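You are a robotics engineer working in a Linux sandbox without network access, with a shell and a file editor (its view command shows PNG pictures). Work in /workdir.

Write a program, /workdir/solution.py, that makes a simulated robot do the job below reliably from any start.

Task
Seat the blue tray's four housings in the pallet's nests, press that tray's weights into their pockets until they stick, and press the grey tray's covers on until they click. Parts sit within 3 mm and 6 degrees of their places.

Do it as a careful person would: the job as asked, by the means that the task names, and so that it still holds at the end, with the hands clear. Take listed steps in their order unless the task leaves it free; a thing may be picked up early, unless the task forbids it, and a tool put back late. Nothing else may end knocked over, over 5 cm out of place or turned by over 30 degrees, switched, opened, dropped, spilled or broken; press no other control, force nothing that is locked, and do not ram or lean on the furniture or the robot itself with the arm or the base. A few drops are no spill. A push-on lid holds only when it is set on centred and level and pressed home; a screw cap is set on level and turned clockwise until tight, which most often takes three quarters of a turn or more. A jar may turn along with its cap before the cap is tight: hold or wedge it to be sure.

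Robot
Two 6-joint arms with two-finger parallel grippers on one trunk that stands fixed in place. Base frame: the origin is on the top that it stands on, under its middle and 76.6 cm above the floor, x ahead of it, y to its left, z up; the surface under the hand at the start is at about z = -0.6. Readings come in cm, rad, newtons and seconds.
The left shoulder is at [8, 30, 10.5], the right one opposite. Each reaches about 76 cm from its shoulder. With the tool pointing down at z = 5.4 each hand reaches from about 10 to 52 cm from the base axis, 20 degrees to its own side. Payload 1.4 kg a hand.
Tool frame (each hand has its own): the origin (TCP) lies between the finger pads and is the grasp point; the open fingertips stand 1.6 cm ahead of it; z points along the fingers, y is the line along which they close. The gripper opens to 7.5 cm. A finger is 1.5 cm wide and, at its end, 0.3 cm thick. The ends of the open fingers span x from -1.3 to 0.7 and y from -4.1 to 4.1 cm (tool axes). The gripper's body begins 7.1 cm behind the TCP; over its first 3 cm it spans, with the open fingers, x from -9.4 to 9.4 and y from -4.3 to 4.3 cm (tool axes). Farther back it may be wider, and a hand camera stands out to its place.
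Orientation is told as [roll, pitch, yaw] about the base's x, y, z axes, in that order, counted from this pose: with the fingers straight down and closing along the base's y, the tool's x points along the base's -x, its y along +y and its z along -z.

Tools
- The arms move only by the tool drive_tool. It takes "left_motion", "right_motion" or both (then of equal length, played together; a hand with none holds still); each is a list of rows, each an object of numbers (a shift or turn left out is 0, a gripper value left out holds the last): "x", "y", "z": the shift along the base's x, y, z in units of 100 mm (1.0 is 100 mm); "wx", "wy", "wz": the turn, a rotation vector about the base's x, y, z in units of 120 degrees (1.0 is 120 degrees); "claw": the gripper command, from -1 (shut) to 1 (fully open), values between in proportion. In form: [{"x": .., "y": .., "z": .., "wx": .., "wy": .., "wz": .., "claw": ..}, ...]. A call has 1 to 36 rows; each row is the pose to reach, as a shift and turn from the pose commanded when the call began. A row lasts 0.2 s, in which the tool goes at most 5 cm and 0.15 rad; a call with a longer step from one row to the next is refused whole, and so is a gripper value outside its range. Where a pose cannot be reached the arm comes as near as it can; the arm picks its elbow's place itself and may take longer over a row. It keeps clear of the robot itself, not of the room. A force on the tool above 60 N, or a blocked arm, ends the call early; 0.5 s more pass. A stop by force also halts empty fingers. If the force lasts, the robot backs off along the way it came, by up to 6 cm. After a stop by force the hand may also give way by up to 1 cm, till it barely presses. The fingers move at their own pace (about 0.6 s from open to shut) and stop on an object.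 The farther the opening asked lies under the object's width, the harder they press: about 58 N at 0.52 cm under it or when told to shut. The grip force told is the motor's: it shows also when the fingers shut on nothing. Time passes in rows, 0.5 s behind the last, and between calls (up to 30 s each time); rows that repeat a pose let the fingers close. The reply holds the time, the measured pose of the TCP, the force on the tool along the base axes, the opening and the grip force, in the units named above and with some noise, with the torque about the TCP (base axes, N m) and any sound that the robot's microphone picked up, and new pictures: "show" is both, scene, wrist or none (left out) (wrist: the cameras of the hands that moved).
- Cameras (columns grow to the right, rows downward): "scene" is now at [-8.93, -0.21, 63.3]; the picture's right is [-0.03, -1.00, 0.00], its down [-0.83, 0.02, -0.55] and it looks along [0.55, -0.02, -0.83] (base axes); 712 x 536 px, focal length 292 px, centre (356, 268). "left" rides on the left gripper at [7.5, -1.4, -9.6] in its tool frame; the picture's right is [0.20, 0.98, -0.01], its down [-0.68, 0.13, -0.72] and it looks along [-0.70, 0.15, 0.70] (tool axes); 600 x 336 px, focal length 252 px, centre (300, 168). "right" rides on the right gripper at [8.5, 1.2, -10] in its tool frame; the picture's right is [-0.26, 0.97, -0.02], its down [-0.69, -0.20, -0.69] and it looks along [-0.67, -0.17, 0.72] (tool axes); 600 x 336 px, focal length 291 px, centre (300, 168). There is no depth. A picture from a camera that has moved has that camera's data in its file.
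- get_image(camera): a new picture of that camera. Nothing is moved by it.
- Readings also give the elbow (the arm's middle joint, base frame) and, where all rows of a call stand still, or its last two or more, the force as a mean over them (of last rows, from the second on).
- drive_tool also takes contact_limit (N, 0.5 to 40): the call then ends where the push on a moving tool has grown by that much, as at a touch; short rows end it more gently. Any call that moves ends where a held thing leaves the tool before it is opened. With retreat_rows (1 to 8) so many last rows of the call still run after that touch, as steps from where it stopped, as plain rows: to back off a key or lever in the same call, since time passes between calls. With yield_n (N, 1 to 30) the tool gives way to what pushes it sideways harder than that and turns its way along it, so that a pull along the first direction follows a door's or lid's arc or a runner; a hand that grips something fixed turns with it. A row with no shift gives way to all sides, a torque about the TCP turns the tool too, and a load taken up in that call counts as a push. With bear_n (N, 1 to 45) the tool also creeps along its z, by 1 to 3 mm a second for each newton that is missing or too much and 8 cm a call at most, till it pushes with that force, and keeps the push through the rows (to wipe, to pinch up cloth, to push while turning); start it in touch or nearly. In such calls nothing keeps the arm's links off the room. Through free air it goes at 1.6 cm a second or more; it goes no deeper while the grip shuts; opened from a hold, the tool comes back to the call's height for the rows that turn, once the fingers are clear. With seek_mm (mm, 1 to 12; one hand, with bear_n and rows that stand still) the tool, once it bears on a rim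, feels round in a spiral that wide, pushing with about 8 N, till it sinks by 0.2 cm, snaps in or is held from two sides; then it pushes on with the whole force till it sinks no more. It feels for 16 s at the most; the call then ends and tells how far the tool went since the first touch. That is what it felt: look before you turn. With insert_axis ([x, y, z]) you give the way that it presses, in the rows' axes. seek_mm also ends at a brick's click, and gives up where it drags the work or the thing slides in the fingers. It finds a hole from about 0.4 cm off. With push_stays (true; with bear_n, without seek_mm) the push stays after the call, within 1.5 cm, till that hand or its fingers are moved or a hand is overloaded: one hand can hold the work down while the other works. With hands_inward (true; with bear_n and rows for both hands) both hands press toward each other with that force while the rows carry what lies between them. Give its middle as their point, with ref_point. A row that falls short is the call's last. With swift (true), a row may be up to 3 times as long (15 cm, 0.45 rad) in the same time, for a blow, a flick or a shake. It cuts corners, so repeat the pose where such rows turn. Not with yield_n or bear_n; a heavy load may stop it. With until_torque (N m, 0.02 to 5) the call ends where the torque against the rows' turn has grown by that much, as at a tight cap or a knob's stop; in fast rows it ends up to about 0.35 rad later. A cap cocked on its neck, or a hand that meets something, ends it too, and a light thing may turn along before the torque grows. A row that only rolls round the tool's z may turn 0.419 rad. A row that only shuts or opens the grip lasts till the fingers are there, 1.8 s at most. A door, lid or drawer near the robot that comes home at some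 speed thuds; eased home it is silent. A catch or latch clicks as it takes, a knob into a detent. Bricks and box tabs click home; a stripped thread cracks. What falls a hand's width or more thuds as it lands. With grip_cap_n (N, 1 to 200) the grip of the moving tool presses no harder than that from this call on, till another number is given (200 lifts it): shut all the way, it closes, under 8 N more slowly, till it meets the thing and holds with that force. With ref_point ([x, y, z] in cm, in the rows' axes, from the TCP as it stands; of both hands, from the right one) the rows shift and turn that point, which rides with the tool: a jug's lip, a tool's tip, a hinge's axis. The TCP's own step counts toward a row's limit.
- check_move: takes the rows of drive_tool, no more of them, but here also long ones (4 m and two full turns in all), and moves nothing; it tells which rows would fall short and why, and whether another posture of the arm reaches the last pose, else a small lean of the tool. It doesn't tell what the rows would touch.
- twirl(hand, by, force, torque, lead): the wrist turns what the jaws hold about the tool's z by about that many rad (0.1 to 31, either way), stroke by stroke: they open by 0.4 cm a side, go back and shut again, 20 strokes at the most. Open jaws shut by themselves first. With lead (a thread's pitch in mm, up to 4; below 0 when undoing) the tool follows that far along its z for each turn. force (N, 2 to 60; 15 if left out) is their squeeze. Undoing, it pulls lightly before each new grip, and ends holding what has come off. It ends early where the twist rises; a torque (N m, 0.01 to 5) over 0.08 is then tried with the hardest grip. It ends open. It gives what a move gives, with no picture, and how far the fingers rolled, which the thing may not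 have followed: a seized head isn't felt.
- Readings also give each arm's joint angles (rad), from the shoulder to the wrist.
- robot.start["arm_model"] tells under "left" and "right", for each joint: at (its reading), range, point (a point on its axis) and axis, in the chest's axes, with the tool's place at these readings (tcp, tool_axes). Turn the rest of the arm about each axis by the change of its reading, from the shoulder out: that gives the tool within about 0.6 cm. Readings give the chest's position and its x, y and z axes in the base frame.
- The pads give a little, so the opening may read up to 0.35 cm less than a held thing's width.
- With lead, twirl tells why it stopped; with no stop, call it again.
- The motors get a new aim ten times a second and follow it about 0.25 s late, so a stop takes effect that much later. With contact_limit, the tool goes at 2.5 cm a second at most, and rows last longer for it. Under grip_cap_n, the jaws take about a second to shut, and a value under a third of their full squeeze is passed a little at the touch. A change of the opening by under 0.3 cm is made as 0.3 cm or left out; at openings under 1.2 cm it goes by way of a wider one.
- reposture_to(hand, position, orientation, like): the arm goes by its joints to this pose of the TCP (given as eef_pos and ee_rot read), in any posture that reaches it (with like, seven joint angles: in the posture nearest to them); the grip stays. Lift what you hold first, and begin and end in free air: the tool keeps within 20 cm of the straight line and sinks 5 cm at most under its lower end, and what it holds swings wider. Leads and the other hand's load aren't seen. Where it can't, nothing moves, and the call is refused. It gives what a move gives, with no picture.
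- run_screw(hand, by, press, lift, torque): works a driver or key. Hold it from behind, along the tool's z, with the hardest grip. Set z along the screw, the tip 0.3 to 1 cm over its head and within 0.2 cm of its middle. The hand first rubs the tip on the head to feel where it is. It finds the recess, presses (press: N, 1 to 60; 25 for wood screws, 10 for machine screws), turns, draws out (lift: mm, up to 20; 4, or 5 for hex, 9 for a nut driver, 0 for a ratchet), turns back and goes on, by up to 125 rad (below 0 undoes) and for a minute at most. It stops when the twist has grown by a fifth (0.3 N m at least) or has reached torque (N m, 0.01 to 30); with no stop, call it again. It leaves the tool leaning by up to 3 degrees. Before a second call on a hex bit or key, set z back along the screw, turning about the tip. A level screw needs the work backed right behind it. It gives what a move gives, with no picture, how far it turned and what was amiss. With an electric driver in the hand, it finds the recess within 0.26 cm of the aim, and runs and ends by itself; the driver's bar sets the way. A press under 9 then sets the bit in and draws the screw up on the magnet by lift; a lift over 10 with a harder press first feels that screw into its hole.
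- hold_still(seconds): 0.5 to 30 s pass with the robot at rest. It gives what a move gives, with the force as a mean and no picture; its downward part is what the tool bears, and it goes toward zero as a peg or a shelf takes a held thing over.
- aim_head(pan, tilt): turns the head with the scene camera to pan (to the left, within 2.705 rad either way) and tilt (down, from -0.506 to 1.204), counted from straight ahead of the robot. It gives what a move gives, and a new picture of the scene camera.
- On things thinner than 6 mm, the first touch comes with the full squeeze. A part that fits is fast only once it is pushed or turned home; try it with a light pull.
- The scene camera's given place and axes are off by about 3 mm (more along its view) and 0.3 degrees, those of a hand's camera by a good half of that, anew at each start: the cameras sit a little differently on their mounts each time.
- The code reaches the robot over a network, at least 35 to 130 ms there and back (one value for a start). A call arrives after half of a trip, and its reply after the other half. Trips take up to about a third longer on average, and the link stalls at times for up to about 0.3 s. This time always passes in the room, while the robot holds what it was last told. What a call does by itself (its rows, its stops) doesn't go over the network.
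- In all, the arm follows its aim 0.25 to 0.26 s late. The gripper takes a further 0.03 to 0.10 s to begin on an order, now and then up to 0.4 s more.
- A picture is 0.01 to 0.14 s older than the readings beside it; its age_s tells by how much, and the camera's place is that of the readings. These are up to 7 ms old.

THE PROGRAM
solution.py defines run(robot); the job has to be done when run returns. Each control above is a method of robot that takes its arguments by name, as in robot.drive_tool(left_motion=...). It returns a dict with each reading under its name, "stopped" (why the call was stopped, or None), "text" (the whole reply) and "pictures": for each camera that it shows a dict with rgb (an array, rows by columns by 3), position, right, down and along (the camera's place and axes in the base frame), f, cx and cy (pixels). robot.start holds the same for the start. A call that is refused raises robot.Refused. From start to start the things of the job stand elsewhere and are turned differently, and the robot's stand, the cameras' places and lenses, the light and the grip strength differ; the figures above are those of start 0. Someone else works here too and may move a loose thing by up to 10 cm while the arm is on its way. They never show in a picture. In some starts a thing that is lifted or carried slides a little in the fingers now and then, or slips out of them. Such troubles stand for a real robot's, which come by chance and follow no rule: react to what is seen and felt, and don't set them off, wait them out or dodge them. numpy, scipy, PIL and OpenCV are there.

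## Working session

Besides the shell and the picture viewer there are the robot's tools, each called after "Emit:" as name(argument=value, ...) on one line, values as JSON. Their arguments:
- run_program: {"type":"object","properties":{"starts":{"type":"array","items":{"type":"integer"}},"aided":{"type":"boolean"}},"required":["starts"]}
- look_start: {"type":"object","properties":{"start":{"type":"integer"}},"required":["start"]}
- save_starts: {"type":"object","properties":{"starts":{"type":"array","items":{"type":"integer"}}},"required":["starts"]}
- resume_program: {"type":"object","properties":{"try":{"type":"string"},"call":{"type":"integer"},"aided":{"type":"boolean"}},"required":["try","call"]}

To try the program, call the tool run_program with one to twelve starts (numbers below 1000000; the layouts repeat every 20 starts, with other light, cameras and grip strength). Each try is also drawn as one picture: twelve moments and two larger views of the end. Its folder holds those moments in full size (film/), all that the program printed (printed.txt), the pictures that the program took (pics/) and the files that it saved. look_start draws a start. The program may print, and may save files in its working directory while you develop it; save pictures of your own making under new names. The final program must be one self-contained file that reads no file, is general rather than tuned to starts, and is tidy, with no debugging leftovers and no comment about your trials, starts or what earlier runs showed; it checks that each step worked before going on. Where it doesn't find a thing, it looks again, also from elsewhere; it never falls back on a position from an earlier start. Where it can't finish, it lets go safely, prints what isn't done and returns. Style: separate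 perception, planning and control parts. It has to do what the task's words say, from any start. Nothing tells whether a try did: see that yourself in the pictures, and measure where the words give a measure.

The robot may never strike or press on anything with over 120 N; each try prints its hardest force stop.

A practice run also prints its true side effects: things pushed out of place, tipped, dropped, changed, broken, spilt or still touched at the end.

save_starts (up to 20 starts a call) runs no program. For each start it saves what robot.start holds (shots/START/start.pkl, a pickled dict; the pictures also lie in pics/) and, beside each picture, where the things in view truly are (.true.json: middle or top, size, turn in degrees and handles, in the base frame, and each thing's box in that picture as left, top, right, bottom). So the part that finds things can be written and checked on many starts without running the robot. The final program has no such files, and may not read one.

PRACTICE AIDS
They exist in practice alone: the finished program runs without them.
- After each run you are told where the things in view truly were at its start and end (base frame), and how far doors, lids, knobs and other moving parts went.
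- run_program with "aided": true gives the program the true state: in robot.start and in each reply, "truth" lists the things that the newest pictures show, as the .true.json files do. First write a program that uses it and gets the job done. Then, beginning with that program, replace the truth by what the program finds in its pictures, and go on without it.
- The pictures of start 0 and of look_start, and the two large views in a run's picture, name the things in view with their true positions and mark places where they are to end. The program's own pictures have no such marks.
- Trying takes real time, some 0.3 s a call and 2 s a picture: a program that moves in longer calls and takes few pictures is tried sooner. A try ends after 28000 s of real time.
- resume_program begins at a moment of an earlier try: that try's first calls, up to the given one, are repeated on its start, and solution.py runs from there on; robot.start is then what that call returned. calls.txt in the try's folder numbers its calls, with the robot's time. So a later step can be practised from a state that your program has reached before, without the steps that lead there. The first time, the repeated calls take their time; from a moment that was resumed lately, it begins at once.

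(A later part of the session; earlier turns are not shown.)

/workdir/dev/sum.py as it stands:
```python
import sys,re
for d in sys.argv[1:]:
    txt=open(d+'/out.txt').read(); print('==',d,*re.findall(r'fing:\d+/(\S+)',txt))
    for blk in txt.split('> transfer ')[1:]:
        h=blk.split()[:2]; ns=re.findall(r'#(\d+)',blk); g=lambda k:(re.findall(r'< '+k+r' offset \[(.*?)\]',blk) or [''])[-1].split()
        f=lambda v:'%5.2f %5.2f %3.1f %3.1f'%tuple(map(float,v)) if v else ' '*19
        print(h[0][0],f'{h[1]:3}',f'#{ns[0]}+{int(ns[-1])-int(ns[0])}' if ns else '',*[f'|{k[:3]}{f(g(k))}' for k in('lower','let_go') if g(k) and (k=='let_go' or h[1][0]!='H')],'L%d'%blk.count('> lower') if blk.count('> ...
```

Emit:
run_program(starts=[11,18,19,16,3,13], aided=true)

```text
start 11: the program ran to its end; ended at 750 s after 468 calls; force stops 0; side effects: none; picture: runs/019_start11/film.png
truly, at the start (base frame, cm): nest pallet middle [25.9, -9.3, 0.5], turned -90.0 degrees; speaker housing middle [24.2, 12.3, 1.8], turned -43.0 degrees; speaker housing middle [26.3, 23.1, 1.8], turned -15.0 degrees; speaker housing middle [37.2, 9.9, 1.8], turned -161.0 degrees; speaker housing middle [37.5, 21.7, 1.8], turned 92.0 degrees; ballast weight middle [47.3, 7.1, 1.1], turned 167.0 degrees; housing cover middle [31.8, -31.1, 0.5], turned -57.0 degrees; ballast weight middle [47.6, 11.6, 1.1], turned 159.0 degrees; housing cover middle [30.6, -41.5, 0.5], turned -16.0 degrees; ballast weight middle [48.4, 17.0, 1.1], turned 0.0 degrees; housing cover middle [19.7, -29.7, 0.5], turned 178.0 degrees; ballast weight middle [48.9, 21.6, 1.1], turned 179.0 degrees; housing cover middle [18.2, -39.4, 0.5], turned -11.0 degrees; mobile phone middle [39.8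, 32.0, 0.1], turned -95.0 degrees; leaflet middle [51.5, -22.4, 12.5], turned -96.0 degrees; work board middle [41.5, 25.3, -0.6], turned -96.0 degrees
truly, at the end (base frame, cm): nest pallet middle [25.9, -9.3, 0.5], turned -90.0 degrees; speaker housing middle [32.1, -4.2, 2.2], turned -1.0 degrees; speaker housing middle [19.7, -4.2, 2.2], turned -1.0 degrees; speaker housing middle [19.6, -14.5, 2.2], turned 179.0 degrees; speaker housing middle [32.0, -14.6, 2.2], turned 179.0 degrees; ballast weight middle [32.0, -14.6, 2.3], turned 178.0 degrees; housing cover middle [32.3, -4.2, 4.4], turned 0.0 degrees; housing cover middle [32.2, -14.6, 4.4], turned -1.0 degrees; housing cover middle [19.8, -14.5, 4.4], turned -1.0 degrees; ballast weight middle [32.1, -4.2, 2.3], turned 180.0 degrees; housing cover middle [19.9, -4.2, 4.4], turned 0.0 degrees; steel weight middle [17.6, -57.1, 1.1], turned 24.0 degrees; steel weight middle [21.3, -57.2, 1.2], turned 32.0 degrees; steel weight middle [16.5, -56.1, 0.8], turned 36.0 degrees; steel weight middle [20.7, -59.4, 1.8], turned -67.0 degrees; steel weight middle [25.1, -54.2, 0.8], turned -12.0 degrees
truly, parts that move: kitchen scale tare button slides from 0 (shut) to 2 (open) mm: -0 at the start, -0 to -0 on the way, -0 at the end; emergency stop knob slides from 0 (shut) to 9 (open) mm: 0 at the start, 0 to 0 on the way, 0 at the end
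All housings are seated, with their weights stuck and their covers clicked on.
real 1028 cpu 108

start 18: the program ran to its end; ended at 680 s after 423 calls; force stops 0; side effects: none; picture: runs/019_start18/film.png
truly, at the start (base frame, cm): nest pallet middle [30.5, -2.6, 1.1], turned -91.0 degrees; speaker housing middle [26.3, 19.7, 2.5], turned 16.0 degrees; speaker housing middle [20.8, 29.6, 2.5], turned 111.0 degrees; speaker housing middle [38.3, 20.7, 2.5], turned -106.0 degrees; speaker housing middle [35.5, 31.9, 2.5], turned 14.0 degrees; ballast weight middle [47.3, 18.3, 1.7], turned 9.0 degrees; housing cover middle [40.3, -20.6, 1.2], turned 66.0 degrees; ballast weight middle [46.4, 23.8, 1.7], turned -161.0 degrees; housing cover middle [40.8, -31.8, 1.2], turned 146.0 degrees; ballast weight middle [46.2, 29.0, 1.7], turned -178.0 degrees; housing cover middle [28.3, -21.0, 1.2], turned -139.0 degrees; ballast weight middle [46.1, 34.5, 1.7], turned -167.0 degrees; housing cover middle [26.8, -32.5, 1.2], turned -167.0 degrees; housing tray middle [33.8, 25.8, 0.9], turned 93.0 degrees; cover tray middle [33.7, -26.5, 0.3], turned -88.0 degrees; work board middle [37.3, 35.9, 0.1], turned -90.0 degrees
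truly, at the end (base frame, cm): nest pallet middle [30.5, -2.6, 1.1], turned -91.0 degrees; speaker housing middle [24.2, -7.7, 2.9], turned -1.0 degrees; speaker housing middle [24.4, 2.7, 2.9], turned 179.0 degrees; speaker housing middle [36.8, 2.5, 2.9], turned -3.0 degrees; speaker housing middle [36.7, -8.0, 2.9], turned -1.0 degrees; ballast weight middle [36.7, -8.0, 2.9], turned -4.0 degrees; housing cover middle [37.0, 2.5, 5.0], turned -2.0 degrees; housing cover middle [36.5, -8.0, 5.0], turned 180.0 degrees; housing cover middle [24.2, 2.7, 5.0], turned 178.0 degrees; ballast weight middle [36.8, 2.5, 2.9], turned 178.0 degrees; housing cover middle [24.0, -7.7, 5.0], turned 179.0 degrees; steel weight middle [27.0, -52.0, 1.2], turned 2.0 degrees; steel weight middle [27.0, -55.5, 1.4], turned -63.0 degrees; steel weight middle [27.1, -48.7, 1.4], turned 44.0 degrees; steel weight middle [28.3, -49.6, 1.8], turned 31.0 degrees; steel weight middle [30.8, -52.4, 1.8], turned -166.0 degrees
truly, parts that move: kitchen scale tare button slides from 0 (shut) to 2 (open) mm: -0 at the start, -0 to -0 on the way, -0 at the end
All housings are seated, with their weights stuck and their covers clicked on.
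real 931 cpu 109

start 19: the program ran to its end; ended at 957 s after 637 calls; force stops 0; side effects: none; picture: runs/019_start19/film.png
truly, at the start (base frame, cm): nest pallet middle [31.4, -10.0, 0.7], turned -88.0 degrees; speaker housing middle [30.2, 11.4, 2.0], turned 152.0 degrees; speaker housing middle [29.7, 22.2, 2.0], turned 42.0 degrees; speaker housing middle [41.9, 11.0, 2.0], turned 49.0 degrees; speaker housing middle [42.5, 21.9, 2.0], turned 26.0 degrees; ballast weight middle [51.4, 6.5, 1.3], turned 154.0 degrees; housing cover middle [35.3, -29.3, 0.7], turned 53.0 degrees; ballast weight middle [51.8, 12.5, 1.3], turned 170.0 degrees; housing cover middle [37.5, -41.1, 0.7], turned 25.0 degrees; ballast weight middle [52.1, 17.0, 1.3], turned -15.0 degrees; housing cover middle [23.7, -28.7, 0.7], turned 95.0 degrees; ballast weight middle [52.8, 22.0, 1.3], turned 168.0 degrees; housing cover middle [23.9, -40.0, 0.7], turned -17.0 degrees; mobile phone middle [43.3, 32.2, 0.3], turned -94.0 degrees; work board middle [45.2, 25.6, -0.4], turned -95.0 degrees; cover tray middle [29.8, -34.7, -0.1], turned -94.0 degrees
truly, at the end (base frame, cm): nest pallet middle [31.4, -10.0, 0.7], turned -88.0 degrees; speaker housing middle [37.7, -15.0, 2.4], turned -178.0 degrees; speaker housing middle [25.1, -5.0, 2.4], turned 2.0 degrees; speaker housing middle [25.4, -15.4, 2.4], turned 1.0 degrees; speaker housing middle [37.5, -4.6, 2.4], turned 1.0 degrees; housing cover middle [37.3, -4.6, 4.6], turned -180.0 degrees; ballast weight middle [37.7, -15.0, 2.5], turned -178.0 degrees; housing cover middle [37.9, -15.0, 4.6], turned 2.0 degrees; ballast weight middle [25.1, -5.0, 2.5], turned 2.0 degrees; housing cover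 middle [24.9, -5.0, 4.6], turned -179.0 degrees; housing cover middle [25.6, -15.4, 4.6], turned 1.0 degrees; steel weight middle [22.6, -56.5, 1.0], turned 38.0 degrees; steel weight middle [23.7, -57.5, 1.3], turned 26.0 degrees; steel weight middle [22.3, -59.8, 0.7], turned -4.0 degrees; steel weight middle [27.5, -57.5, 1.4], turned 34.0 degrees; steel weight middle [26.9, -59.7, 2.0], turned -66.0 degrees
truly, parts that move: kitchen scale tare button slides from 0 (shut) to 2 (open) mm: -0 at the start, -0 to -0 on the way, -0 at the end
All housings are seated, with their weights stuck and their covers clicked on.
real 1369 cpu 131

start 16: the program ran to its end; ended at 1063 s after 521 calls; force stops 0; side effects: none; picture: runs/019_start16/film.png
truly, at the start (base frame, cm): nest pallet middle [32.1, 4.9, 0.4], turned -86.0 degrees; speaker housing middle [25.6, 23.7, 1.7], turned 12.0 degrees; speaker housing middle [23.8, 36.6, 1.7], turned 58.0 degrees; speaker housing middle [37.5, 26.4, 1.7], turned 142.0 degrees; speaker housing middle [40.0, 37.2, 1.7], turned 48.0 degrees; ballast weight middle [48.2, 23.7, 1.0], turned -3.0 degrees; housing cover middle [37.2, -13.4, 0.4], turned -157.0 degrees; ballast weight middle [48.9, 28.5, 1.0], turned 179.0 degrees; housing cover middle [39.5, -24.7, 0.4], turned -67.0 degrees; ballast weight middle [48.8, 34.3, 1.0], turned -174.0 degrees; housing cover middle [25.6, -12.7, 0.5], turned 38.0 degrees; ballast weight middle [48.6, 39.6, 1.0], turned 9.0 degrees; housing cover middle [26.4, -23.9, 0.4], turned 7.0 degrees; housing tray middle [35.5, 31.2, 0.1], turned 90.0 degrees; steel weight middle [33.6, -39.3, 0.7], turned -5.0 degrees; work board middle [40.5, 41.6, -0.7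], turned -90.0 degrees
truly, at the end (base frame, cm): nest pallet middle [32.1, 4.9, 0.4], turned -86.0 degrees; speaker housing middle [26.3, -0.8, 2.1], turned 6.0 degrees; speaker housing middle [25.5, 9.6, 2.1], turned 4.0 degrees; speaker housing middle [38.6, 0.1, 2.1], turned -178.0 degrees; speaker housing middle [37.8, 10.5, 2.1], turned 4.0 degrees; ballast weight middle [30.8, 61.3, 1.0], turned -168.0 degrees; housing cover middle [25.3, 9.6, 4.3], turned -176.0 degrees; housing cover middle [39.5, -24.7, 0.4], turned -67.0 degrees; housing cover middle [37.6, 10.5, 4.3], turned -176.0 degrees; ballast weight middle [36.9, 56.3, -0.2], turned 23.0 degrees; housing cover middle [26.4, -23.9, 0.4], turned 7.0 degrees; housing tray middle [22.6, 49.8, 0.1], turned 175.0 degrees; steel weight middle [25.1, -49.0, 0.7], turned -64.0 degrees; steel weight middle [28.5, -53.8, 1.6], turned 85.0 degrees; steel weight middle [26.8, -53.8, 0.4], turned 14.0 degrees; steel weight middle [27.4, -56.3, 1.3], turned -45.0 degrees
truly, parts that move: kitchen scale tare button slides from 0 (shut) to 2 (open) mm: -0 at the start, -0 to -0 on the way, -0 at the end
Not done: 2 weight(s), 2 cover(s)
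real 1372 cpu 243

start 3: the program ran to its end; ended at 974 s after 585 calls; force stops 0; side effects: none; picture: runs/019_start3/film.png
truly, at the start (base frame, cm): nest pallet middle [27.9, -22.9, 1.0], turned -94.0 degrees; speaker housing middle [24.7, 1.2, 2.3], turned -67.0 degrees; speaker housing middle [24.5, 12.1, 2.3], turned -6.0 degrees; speaker housing middle [37.7, -3.3, 2.3], turned 145.0 degrees; speaker housing middle [39.1, 8.2, 2.3], turned -166.0 degrees; ballast weight middle [46.9, -5.9, 1.6], turned 170.0 degrees; housing cover middle [32.8, -41.8, 1.0], turned -82.0 degrees; ballast weight middle [47.9, -0.5, 1.6], turned -3.0 degrees; housing cover middle [31.8, -53.0, 1.0], turned 178.0 degrees; ballast weight middle [48.5, 5.3, 1.6], turned 171.0 degrees; housing cover middle [18.7, -40.0, 1.0], turned 13.0 degrees; ballast weight middle [48.5, 9.8, 1.6], turned 165.0 degrees; housing cover middle [19.4, -50.8, 1.0], turned -5.0 degrees; leaflet middle [51.7, -34.3, 13.0], turned -96.0 degrees; mobile phone middle [39.3, 20.0, 0.6], turned -95.0 degrees; work board middle [41.1, 13.3, -0.1], turned -96.0 degrees
truly, at the end (base frame, cm): nest pallet middle [27.9, -22.9, 1.0], turned -94.0 degrees; speaker housing middle [21.3, -27.6, 2.7], turned 176.0 degrees; speaker housing middle [22.2, -17.3, 2.7], turned -4.0 degrees; speaker housing middle [33.7, -28.5, 2.7], turned 176.0 degrees; speaker housing middle [34.6, -18.2, 2.7], turned 175.0 degrees; housing cover middle [34.8, -18.2, 4.9], turned -5.0 degrees; housing cover middle [33.5, -28.5, 4.9], turned 176.0 degrees; housing cover middle [22.4, -17.3, 4.9], turned -2.0 degrees; ballast weight middle [22.2, -17.3, 2.8], turned 177.0 degrees; housing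 cover middle [21.5, -27.6, 4.9], turned -2.0 degrees; cover tray middle [25.5, -46.7, 0.2], turned -96.0 degrees; steel weight middle [25.8, -66.4, 1.3], turned -11.0 degrees; kitchen scale middle [34.4, 52.4, 0.6], turned -84.0 degrees; steel weight middle [17.1, -68.4, 1.3], turned 37.0 degrees; steel weight middle [18.2, -69.5, 1.7], turned 25.0 degrees; steel weight middle [22.0, -69.5, 1.7], turned 33.0 degrees
truly, parts that move: kitchen scale tare button slides from 0 (shut) to 2 (open) mm: -0 at the start, -0 to -0 on the way, -0 at the end; emergency stop knob slides from 0 (shut) to 9 (open) mm: 0 at the start, 0 to 0 on the way, 0 at the end
All housings are seated, with their weights stuck and their covers clicked on.
real 1288 cpu 156

start 13: the program ran to its end; ended at 881 s after 558 calls; force stops 0; side effects: none; picture: runs/019_start13/film.png
truly, at the start (base frame, cm): nest pallet middle [33.0, 7.0, 0.6], turned -91.0 degrees; speaker housing middle [26.9, 30.1, 1.9], turned -17.0 degrees; speaker housing middle [27.7, 40.6, 1.9], turned 170.0 degrees; speaker housing middle [41.3, 27.7, 1.9], turned 176.0 degrees; speaker housing middle [41.5, 39.7, 1.9], turned 15.0 degrees; ballast weight middle [50.8, 24.8, 1.1], turned -2.0 degrees; housing cover middle [38.4, -12.8, 0.6], turned -112.0 degrees; ballast weight middle [50.8, 29.7, 1.1], turned -163.0 degrees; housing cover middle [36.7, -23.7, 0.6], turned 10.0 degrees; ballast weight middle [51.4, 35.5, 1.1], turned -11.0 degrees; housing cover middle [25.0, -11.3, 0.6], turned 32.0 degrees; housing cover middle [23.4, -22.4, 0.6], turned -161.0 degrees; housing tray middle [38.1, 33.5, 0.3], turned 87.0 degrees; steel weight middle [32.4, -36.9, 0.9], turned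 -8.0 degrees; steel weight middle [39.9, -41.1, 1.3], turned -128.0 degrees; steel weight middle [37.7, -41.0, 0.9], turned -78.0 degrees
truly, at the end (base frame, cm): nest pallet middle [33.0, 7.0, 0.6], turned -91.0 degrees; speaker housing middle [26.8, 1.9, 2.3], turned -2.0 degrees; speaker housing middle [26.9, 12.3, 2.3], turned 179.0 degrees; speaker housing middle [39.4, 12.0, 2.3], turned 180.0 degrees; speaker housing middle [39.2, 1.6, 2.3], turned -1.0 degrees; ballast weight middle [39.2, 1.6, 2.4], turned -2.0 degrees; housing cover middle [26.7, 12.3, 4.4], turned 180.0 degrees; housing cover middle [39.0, 1.6, 4.4], turned 179.0 degrees; housing cover middle [39.6, 12.0, 4.4], turned 1.0 degrees; housing cover middle [26.6, 1.9, 4.4], turned 178.0 degrees; steel weight middle [25.2, -53.5, 1.4], turned -48.0 degrees; steel weight middle [26.4, -51.0, 1.7], turned 82.0 degrees; steel weight middle [24.8, -50.9, 0.6], turned 11.0 degrees; steel weight middle [25.5, -54.4, 0.9], turned -155.0 degrees; steel weight middle [26.3, -51.4, 1.2], turned 131.0 degrees; steel weight middle [23.3, -46.0, 0.8], turned -67.0 degrees
All housings are seated, with their weights stuck and their covers clicked on.
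real 1233 cpu 157
```

```bash
cd /workdir && python3 dev/sum.py runs/019_start* ; ls runs/019_start16; grep -n -E "INJECTED|PRINT|Setback" runs/019_start16/out.txt | cut -c1-220 | head -80
```

```text
== runs/019_start11 0.77/1 0.93/4 0.94/0 0.90/2 0.95/2 0.92/1
l H5  #17+17   housing slipped out of the finge 
l H5  #35+20 |let 0.02  0.01 0.2 0.2   
r H3  #56+22   housing slipped out of the finge 
l H3  #79+18 |let 0.04  0.01 0.1 1.7   
l H4  #98+18 |let 0.02  0.01 0.1 0.4   
l H2  #117+21 |let 0.04  0.00 0.1 1.0   
l W8  #139+24   weight slipped out of the finger 
r W8  #164+39 |low 0.09  0.20 0.2 0.2 |let 0.02  0.09 1.1 0.9  snap 
l W7  #204+35 |low 0.03  0.28 0.3 0.3 |let 0.05  0.10 0.2 0.4  snap 
l W6  #240+36 |low 0.06  0.15 0.1 0.4 |let 0.06  0.06 0.1 0.4  snap 
l W9  #277+36 |low 0.07  0.22 0.4 0.1 |let 0.09  0.09 0.7 0.1  snap 
r C11 #314+26 |low 0.01  0.01 0.3 0.2 |let 0.02 -0.00 0.1 0.1  snap 
r C10 #341+20   cover slipped out of the fingers 
r C10 #362+28 |low 0.14  0.36 0.6 0.5 |let 0.06 -0.00 0.1 0.5  snap 
r C13 #391+20   cover slipped out of the fingers 
r C13 #412+26 |low 0.05  0.03 0.4 0.3 |let 0.02 -0.00 0.1 0.0  snap 
r C12 #439+29 |low 0.07  0.05 0.2 0.5 |let 0.04 -0.00 0.0 0.0  snap 
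== runs/019_start13 0.78/9 0.91/1 0.97/4 0.93/3 0.88/0 0.92/2
l H5  #17+17 |let 0.05  0.01 0.1 0.4   
l H4  #35+16   housing slipped out of the finge 
l H4  #52+18 |let 0.04  0.01 0.2 0.7   
l H3  #71+54   housing slipped out of the finge 
l H2  #126+18 |let 0.09  0.01 0.4 1.1   
l W8  #145+54   fingers missed a weight. 
l H3  #200+18 |let 0.02  0.01 0.1 0.2   
l W6  #219+18   weight slipped out of the finger 
l W8  #238+26 |low 0.01  0.33 0.5 0.2 |let 0.08  0.17 1.7 0.3  snap 
l W7  #265+29   weight slipped out of the finger 
l W7  #295+41 |low 0.12  0.15 0.2 0.4 |let 0.04  0.16 0.6 0.5  snap 
l W6  #337+33 |low 0.09  0.20 0.6 0.6 |let 0.05 -0.00 0.5 0.3  snap 
l W9  #371+32 |low 0.36  0.68 2.9 0.1 |let 0.28  0.21 6.3 0.8   
l W9  #404+31 |low 0.04  0.12 0.5 0.1 |let 0.05  0.14 1.7 0.6  snap 
l C10 #436+29 |low 0.06  0.06 0.2 0.3 |let 0.05 -0.00 0.1 0.6  snap 
r C13 #466+29 |low 0.14  0.17 0.3 0.1 |let 0.01  0.00 0.2 0.2  snap 
r C12 #496+26 |low 0.04  0.12 0.2 0.2 |let 0.06  0.00 0.0 0.1  snap 
r C11 #523+35 |low 0.09  0.07 0.3 0.3 |let 0.01 -0.00 0.0 0.0  snap 
== runs/019_start16 0.77/5 0.80/2 0.85/1 0.92/2 0.93/2 0.93/1
l H3  #17+9   housing isn't where it was seen. 
l H3  #27+19 |let 0.06  0.01 0.3 0.6   
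l H5  #47+16   housing slipped out of the finge 
l H5  #64+19 |let 0.03  0.00 0.2 1.2   
l H2  #84+17 |let 0.04  0.01 0.1 1.3   
l H4  #102+17 |let 0.02  0.01 0.1 0.7   
l W6  #120+21   weight slipped out of the finger 
l W6  #142+95   seat for a weight isn't where it weight slipped out of the finger thud 
l W7  #238+66   weight slipped out of the finger 
l W7  #305+29 |low 0.12  0.18 0.7 0.5 |let 0.03  0.11 0.3 0.9  snap 
l W8  #335+36   weight slipped out of the finger 
l W8  #372+38 |low 0.15  0.39 0.8 0.0 |let 0.12  0.09 0.4 0.0  snap 
r C12 #411+32   cover slipped out of the fingers 
r C12 #444+32 |low 0.02  0.02 0.3 0.1 |let 0.00  0.00 0.1 0.1  snap 
l C10 #477+44 |low 0.02  0.04 0.5 0.4 |let 0.04 -0.00 0.2 0.1  snap 
== runs/019_start18 0.88/2 0.97/3 0.91/16 0.93/8 0.95/1 0.93/3
l H3  #17+18 |let 0.09 -0.00 0.1 1.9   
l H5  #36+16   housing slipped out of the finge 
l H5  #53+20 |let 0.04  0.01 0.1 0.5   
l H2  #74+18 |let 0.02  0.01 0.1 0.2   
l H4  #93+17   housing slipped out of the finge 
l H4  #111+18 |let 0.06  0.00 0.1 1.2   
l W9  #130+31 |low 0.14  0.24 0.5 0.1 |let 0.09  0.17 1.1 0.2  snap 
l W7  #162+26 |low 0.05  0.20 0.2 0.3 |let 0.13  0.06 0.4 0.2  snap 
l W6  #189+16   weight slipped out of the finger 
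l W6  #206+33 |low 0.01  0.16 0.3 0.3 |let 0.05  0.10 1.1 0.3  snap 
l W8  #240+19   weight slipped out of the finger 
l W8  #260+33 |low 0.08  0.32 0.2 0.2 |let 0.03  0.15 0.3 2.1  snap 
r C12 #294+25 |low 0.07  0.10 0.3 0.1 |let 0.04  0.00 0.1 0.1  snap 
r C10 #320+23 |low 0.09  0.09 0.5 0.3 |let 0.07 -0.00 0.1 0.1  snap 
r C13 #344+16   cover slipped out of the fingers 
r C13 #361+9   cover isn't where it was seen. 
r C13 #371+25 |low 0.04  0.07 0.3 0.1 |let 0.04  0.00 0.0 0.0  snap 
r C11 #397+26 |low 0.07  0.07 0.4 0.6 |let 0.02  0.00 0.0 0.1  snap 
== runs/019_start19 0.84/3 0.94/2 0.95/1 0.93/2 0.95/4 0.95/2
l H2  #17+21 |let 0.04  0.02 0.2 0.1   
r H4  #39+21 |let 0.02  0.02 0.2 0.1   
l H5  #61+17 |let 0.12  0.02 0.1 0.4   
l H3  #79+27   housing slipped out of the finge 
r H4  #107+18 |let 0.05  0.01 0.2 0.9   
l H3  #126+18   housing isn't where it was seen. 
r H4  #145+20 |let 0.04  0.01 0.1 0.1   
l H3  #166+18 |let 0.01  0.01 0.1 0.1   
l W7  #185+30   weight slipped out of the finger 
r H4  #216+27   seat for a housing isn't where i 
r H4  #244+20 |let 0.03  0.01 0.2 0.6   
l W7  #265+27 |low 0.08  0.21 0.5 0.2 |let 0.02  0.09 0.6 0.2  snap 
l W6  #293+45 |low 0.07  0.30 0.3 0.2 |let 0.02  0.10 0.4 0.3  snap 
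l W9  #339+38 |low 0.06  0.20 0.7 0.3 |let 0.03  0.08 0.5 0.4  snap 
l W8  #378+24 |low 0.06  0.23 0.6 0.4 |let 0.09 -0.00 0.6 0.2   
r W8  #403+37 |low 0.04  0.24 0.5 0.6 |let 0.13  0.15 1.7 0.3  snap 
r C10 #441+48 |low 0.01  0.10 0.4 0.5 |let 0.06  0.01 0.1 0.4 L2 snap 
r C12 #490+34 |low 0.03  0.08 0.6 1.0 |let 0.03  0.00 0.1 0.4  snap 
r C13 #525+64 |low 0.24  0.13 0.3 0.3 |let 0.06  0.00 0.2 0.1 L3 snap 
r C11 #590+16   cover slipped out of the fingers STOP
r C11 #607+30 |low 0.05  0.06 0.4 0.4 |let 0.03 -0.00 0.0 0.1  snap 
== runs/019_start3 0.88/1 0.93/1 0.93/1 0.97/2 0.97/1 0.95/1
r H2  #26+19 |let 0.03  0.01 0.1 1.4   
r H4  #46+17 |let 0.01  0.01 0.2 0.1   
l H5  #64+19   housing slipped out of the finge 
r H5  #84+19 |let 0.05  0.01 0.1 0.6   
l H3  #104+18 |let 0.03  0.01 0.1 0.5   
r W7  #123+56   weight slipped out of the finger 
r H2  #180+18 |let 0.00  0.01 0.1 1.1   
r W7  #199+31 |low 0.04  0.27 0.7 0.2 |let 0.06  0.02 0.7 0.1  snap 
l W9  #231+20 |low 0.06  0.31 0.2 0.2 |let 0.06  0.02 0.9 0.5   
r W9  #252+33 |low 0.08  0.43 0.5 0.5 |let 0.03  0.10 1.2 0.8  snap 
r W6  #286+29   weight slipped out of the finger 
r W6  #316+53 |low 0.19  0.58 1.9 1.0 |let 0.07  0.05 0.3 0.9  snap 
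l W8  #370+26   fingers missed a weight. 
l W8  #397+23   weight slipped out of the finger 
r W8  #421+36 |low 0.06  0.13 0.5 0.1 |let 0.03  0.06 0.7 0.1  snap 
r C13 #458+34 |low 0.11  0.11 0.8 0.3 |let 0.05  0.00 0.1 0.3  snap 
r C12 #493+23 |low 0.03  0.10 0.4 0.5 |let 0.03 -0.00 0.0 0.1  snap 
r C11 #517+17   cover slipped out of the fingers 
r C11 #535+22 |low 0.02  0.06 0.5 0.1 |let 0.05  0.00 0.1 0.1  snap 
r C10 #558+27 |low 0.05  0.08 0.2 0.6 |let 0.02  0.00 0.1 0.4  snap 
calls.txt
film
film.png
log.pkl
out.txt
ov
pics
printed.txt
solution.py
31:PRINT Setback: a housing isn't where it was seen.
42:PRINT Setback hunt [37.62 26.73  3.19] -34.55979483587309 2.195191251636814 0.23486439211391777
43:PRINT Setback foreign? 0.25181279464368506 0.2602219573112422
92:INJECTED H5
93:PRINT Setback: a housing slipped out of the fingers.
104:PRINT Setback hunt [27.28 18.53  3.21] 12.188278205593686 26.73117928626352 0.2674587904597887
105:PRINT Setback foreign? 0.8130584282020422 0.2922921959245416
218:INJECTED W6
219:PRINT Setback: a weight slipped out of the fingers.
230:PRINT Setback hunt [42.22 22.24  0.24] 0.2703774875690263 2.4889498597166213 0.10479273919820097
231:PRINT Setback foreign? 0.7187627487085753 0.10993224982404856
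259:PRINT Setback: the seat for a weight isn't where it was.
265:PRINT Setback: a weight slipped out of the fingers.
276:PRINT Setback hunt [17.57 69.21  0.77] -86.81185478654604 28.89747763306279 0.5798504063194976
283:PRINT Setback hunt [17.31 76.01  0.44] -4.550996330230128 15.489996097490703 0.5277264247032298
290:PRINT Setback hunt [17.07 75.54  0.79] -10.003568191446677 11.024916988723755 0.5401578903856541
297:PRINT Setback hunt [17.17 69.27  0.8 ] -85.72144897965579 19.54914193129619 0.6013236280192523
304:PRINT Setback hunt [19.39 68.94 -0.68] -27.605565180648266 30.67664227080613 0.6551650621465335
311:PRINT Setback hunt [16.89 75.44  1.11] -3.1865562796425406 6.367964944364871 0.5368179490365348
322:PRINT Setback hunt [49.59 39.98 -0.25] -12.389972871315294 3.26675614027482 0.16952980043035676
323:PRINT Setback foreign? 0.7000741511681611 0.22596064501938282
331:PRINT Setback hunt [49.9  40.61 -1.06] -19.557346697066595 10.96448362869404 0.5136743992667688
341:PRINT Setback hunt [47.94 42.85 -0.29] 12.753783517419198 4.58425260005008 0.201179402055195
342:PRINT Setback foreign? 0.7099239340376075 0.21355759537854385
351:PRINT Setback hunt [57.11 42.3  -0.47] 84.13640467640026 11.480468531222765 0.2512334613810294
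352:PRINT Setback foreign? 0.24316182190247185 0.19214902803060993
353:PRINT Setback hunt [56.54 41.93  0.35] -98.38880496217655 1.8263163177445927 0.3766937554566975
354:PRINT Setback foreign? 0.11884008665961521 0.1601533277855443
355:PRINT Setback hunt [49.83 40.5  -1.07] -13.62919444537074 5.737561682483388 0.4140193238301369
356:PRINT Setback foreign? 0.7659867108354816 0.24201774008217372
391:INJECTED W7
392:PRINT Setback: a weight slipped out of the fingers.
404:PRINT Setback hunt [32.53 18.47 -0.32] -82.11713546297769 12.07398451072715 0.24911164511604178
405:PRINT Setback foreign? 0.6367941004249202 0.20235825326435472
419:PRINT Setback hunt [56.95 42.18 -0.16] 78.50420603407221 1.0084668018734286 0.229999667947433
420:PRINT Setback foreign? 0.1511137678633867 0.1446200432004786
421:PRINT Setback hunt [56.95 48.22 -0.27] -97.2893447703836 0.9380119985272785 0.2398629786846661
422:PRINT Setback foreign? 0.21291756598891265 0.17129698595211512
423:PRINT Setback hunt [56.22 41.82  0.49] 78.77293843058123 0.4876145772888528 0.39727668292203094
424:PRINT Setback foreign? 0.13340224086092836 0.12697924183544348
433:PRINT Setback hunt [57.03 42.22 -0.27] 83.70960170545534 2.093357747510341 0.14964181898465545
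434:PRINT Setback foreign? 0.15267993909373975 0.15273511365259096
435:PRINT Setback hunt [56.94 48.28 -0.19] -97.43733218967152 2.6739976029075714 0.22701268769467
436:PRINT Setback foreign? 0.18604927896865064 0.2587187376988169
437:PRINT Setback hunt [56.34 41.86  0.4 ] -96.03394732708077 1.309851279181668 0.368712991770084
438:PRINT Setback foreign? 0.11524640049947746 0.10602925285787211
445:PRINT Setback hunt [48.5  43.16 -1.13] 12.391527987017891 7.557200179802175 0.42800736461632893
452:PRINT Setback hunt [57.04 42.24 -0.25] 82.1724006052774 1.3202332050589267 0.21684116316264385
453:PRINT Setback foreign? 0.10696631515413642 0.10047138469675715
454:PRINT Setback hunt [57.55 42.72 -0.97] -98.55343208637177 6.658123440555224 0.4191722699042109
455:PRINT Setback foreign? 0.20674514746350867 0.20018980575695514
456:PRINT Setback hunt [56.39 41.99  0.51] 87.36676934359572 13.776110634131369 0.4302333437574572
465:PRINT Setback hunt [56.94 48.24 -0.12] -98.20680818568326 0.8662432603542588 0.2002964276597565
466:PRINT Setback foreign? 0.19910631954979638 0.2187505129502026
467:PRINT Setback hunt [56.74 58.25  1.54] -84.64408001834427 8.591356257386966 0.2515007731180403
468:PRINT Setback foreign? 0.1455625064196245 0.1390363406172176
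469:PRINT Setback hunt [56.92 42.2  -0.15] -98.94392510960515 1.9895346369735154 0.2437769284355462
470:PRINT Setback foreign? 0.12140633828963832 0.11492129994865323
552:INJECTED W8
553:PRINT Setback: a weight slipped out of the fingers.
564:PRINT Setback hunt [41.92 22.11 -0.25] 8.627756506068687 4.597277366295511 0.2641434424130339
565:PRINT Setback foreign? 0.6470482241682837 0.1653758432908578
654:INJECTED C12
655:PRINT Setback: a cover slipped out of the fingers.
667:PRINT Setback hunt [36.02 -8.15  0.97] 14.15373707480668 13.466129206575959 0.20552339876374012
668:PRINT Setback foreign? 0.8927436227693445 0.1299961002235726
801:PRINT Not done: 2 weight(s), 2 cover(s)
802:PRINT real 1372 cpu 243
```

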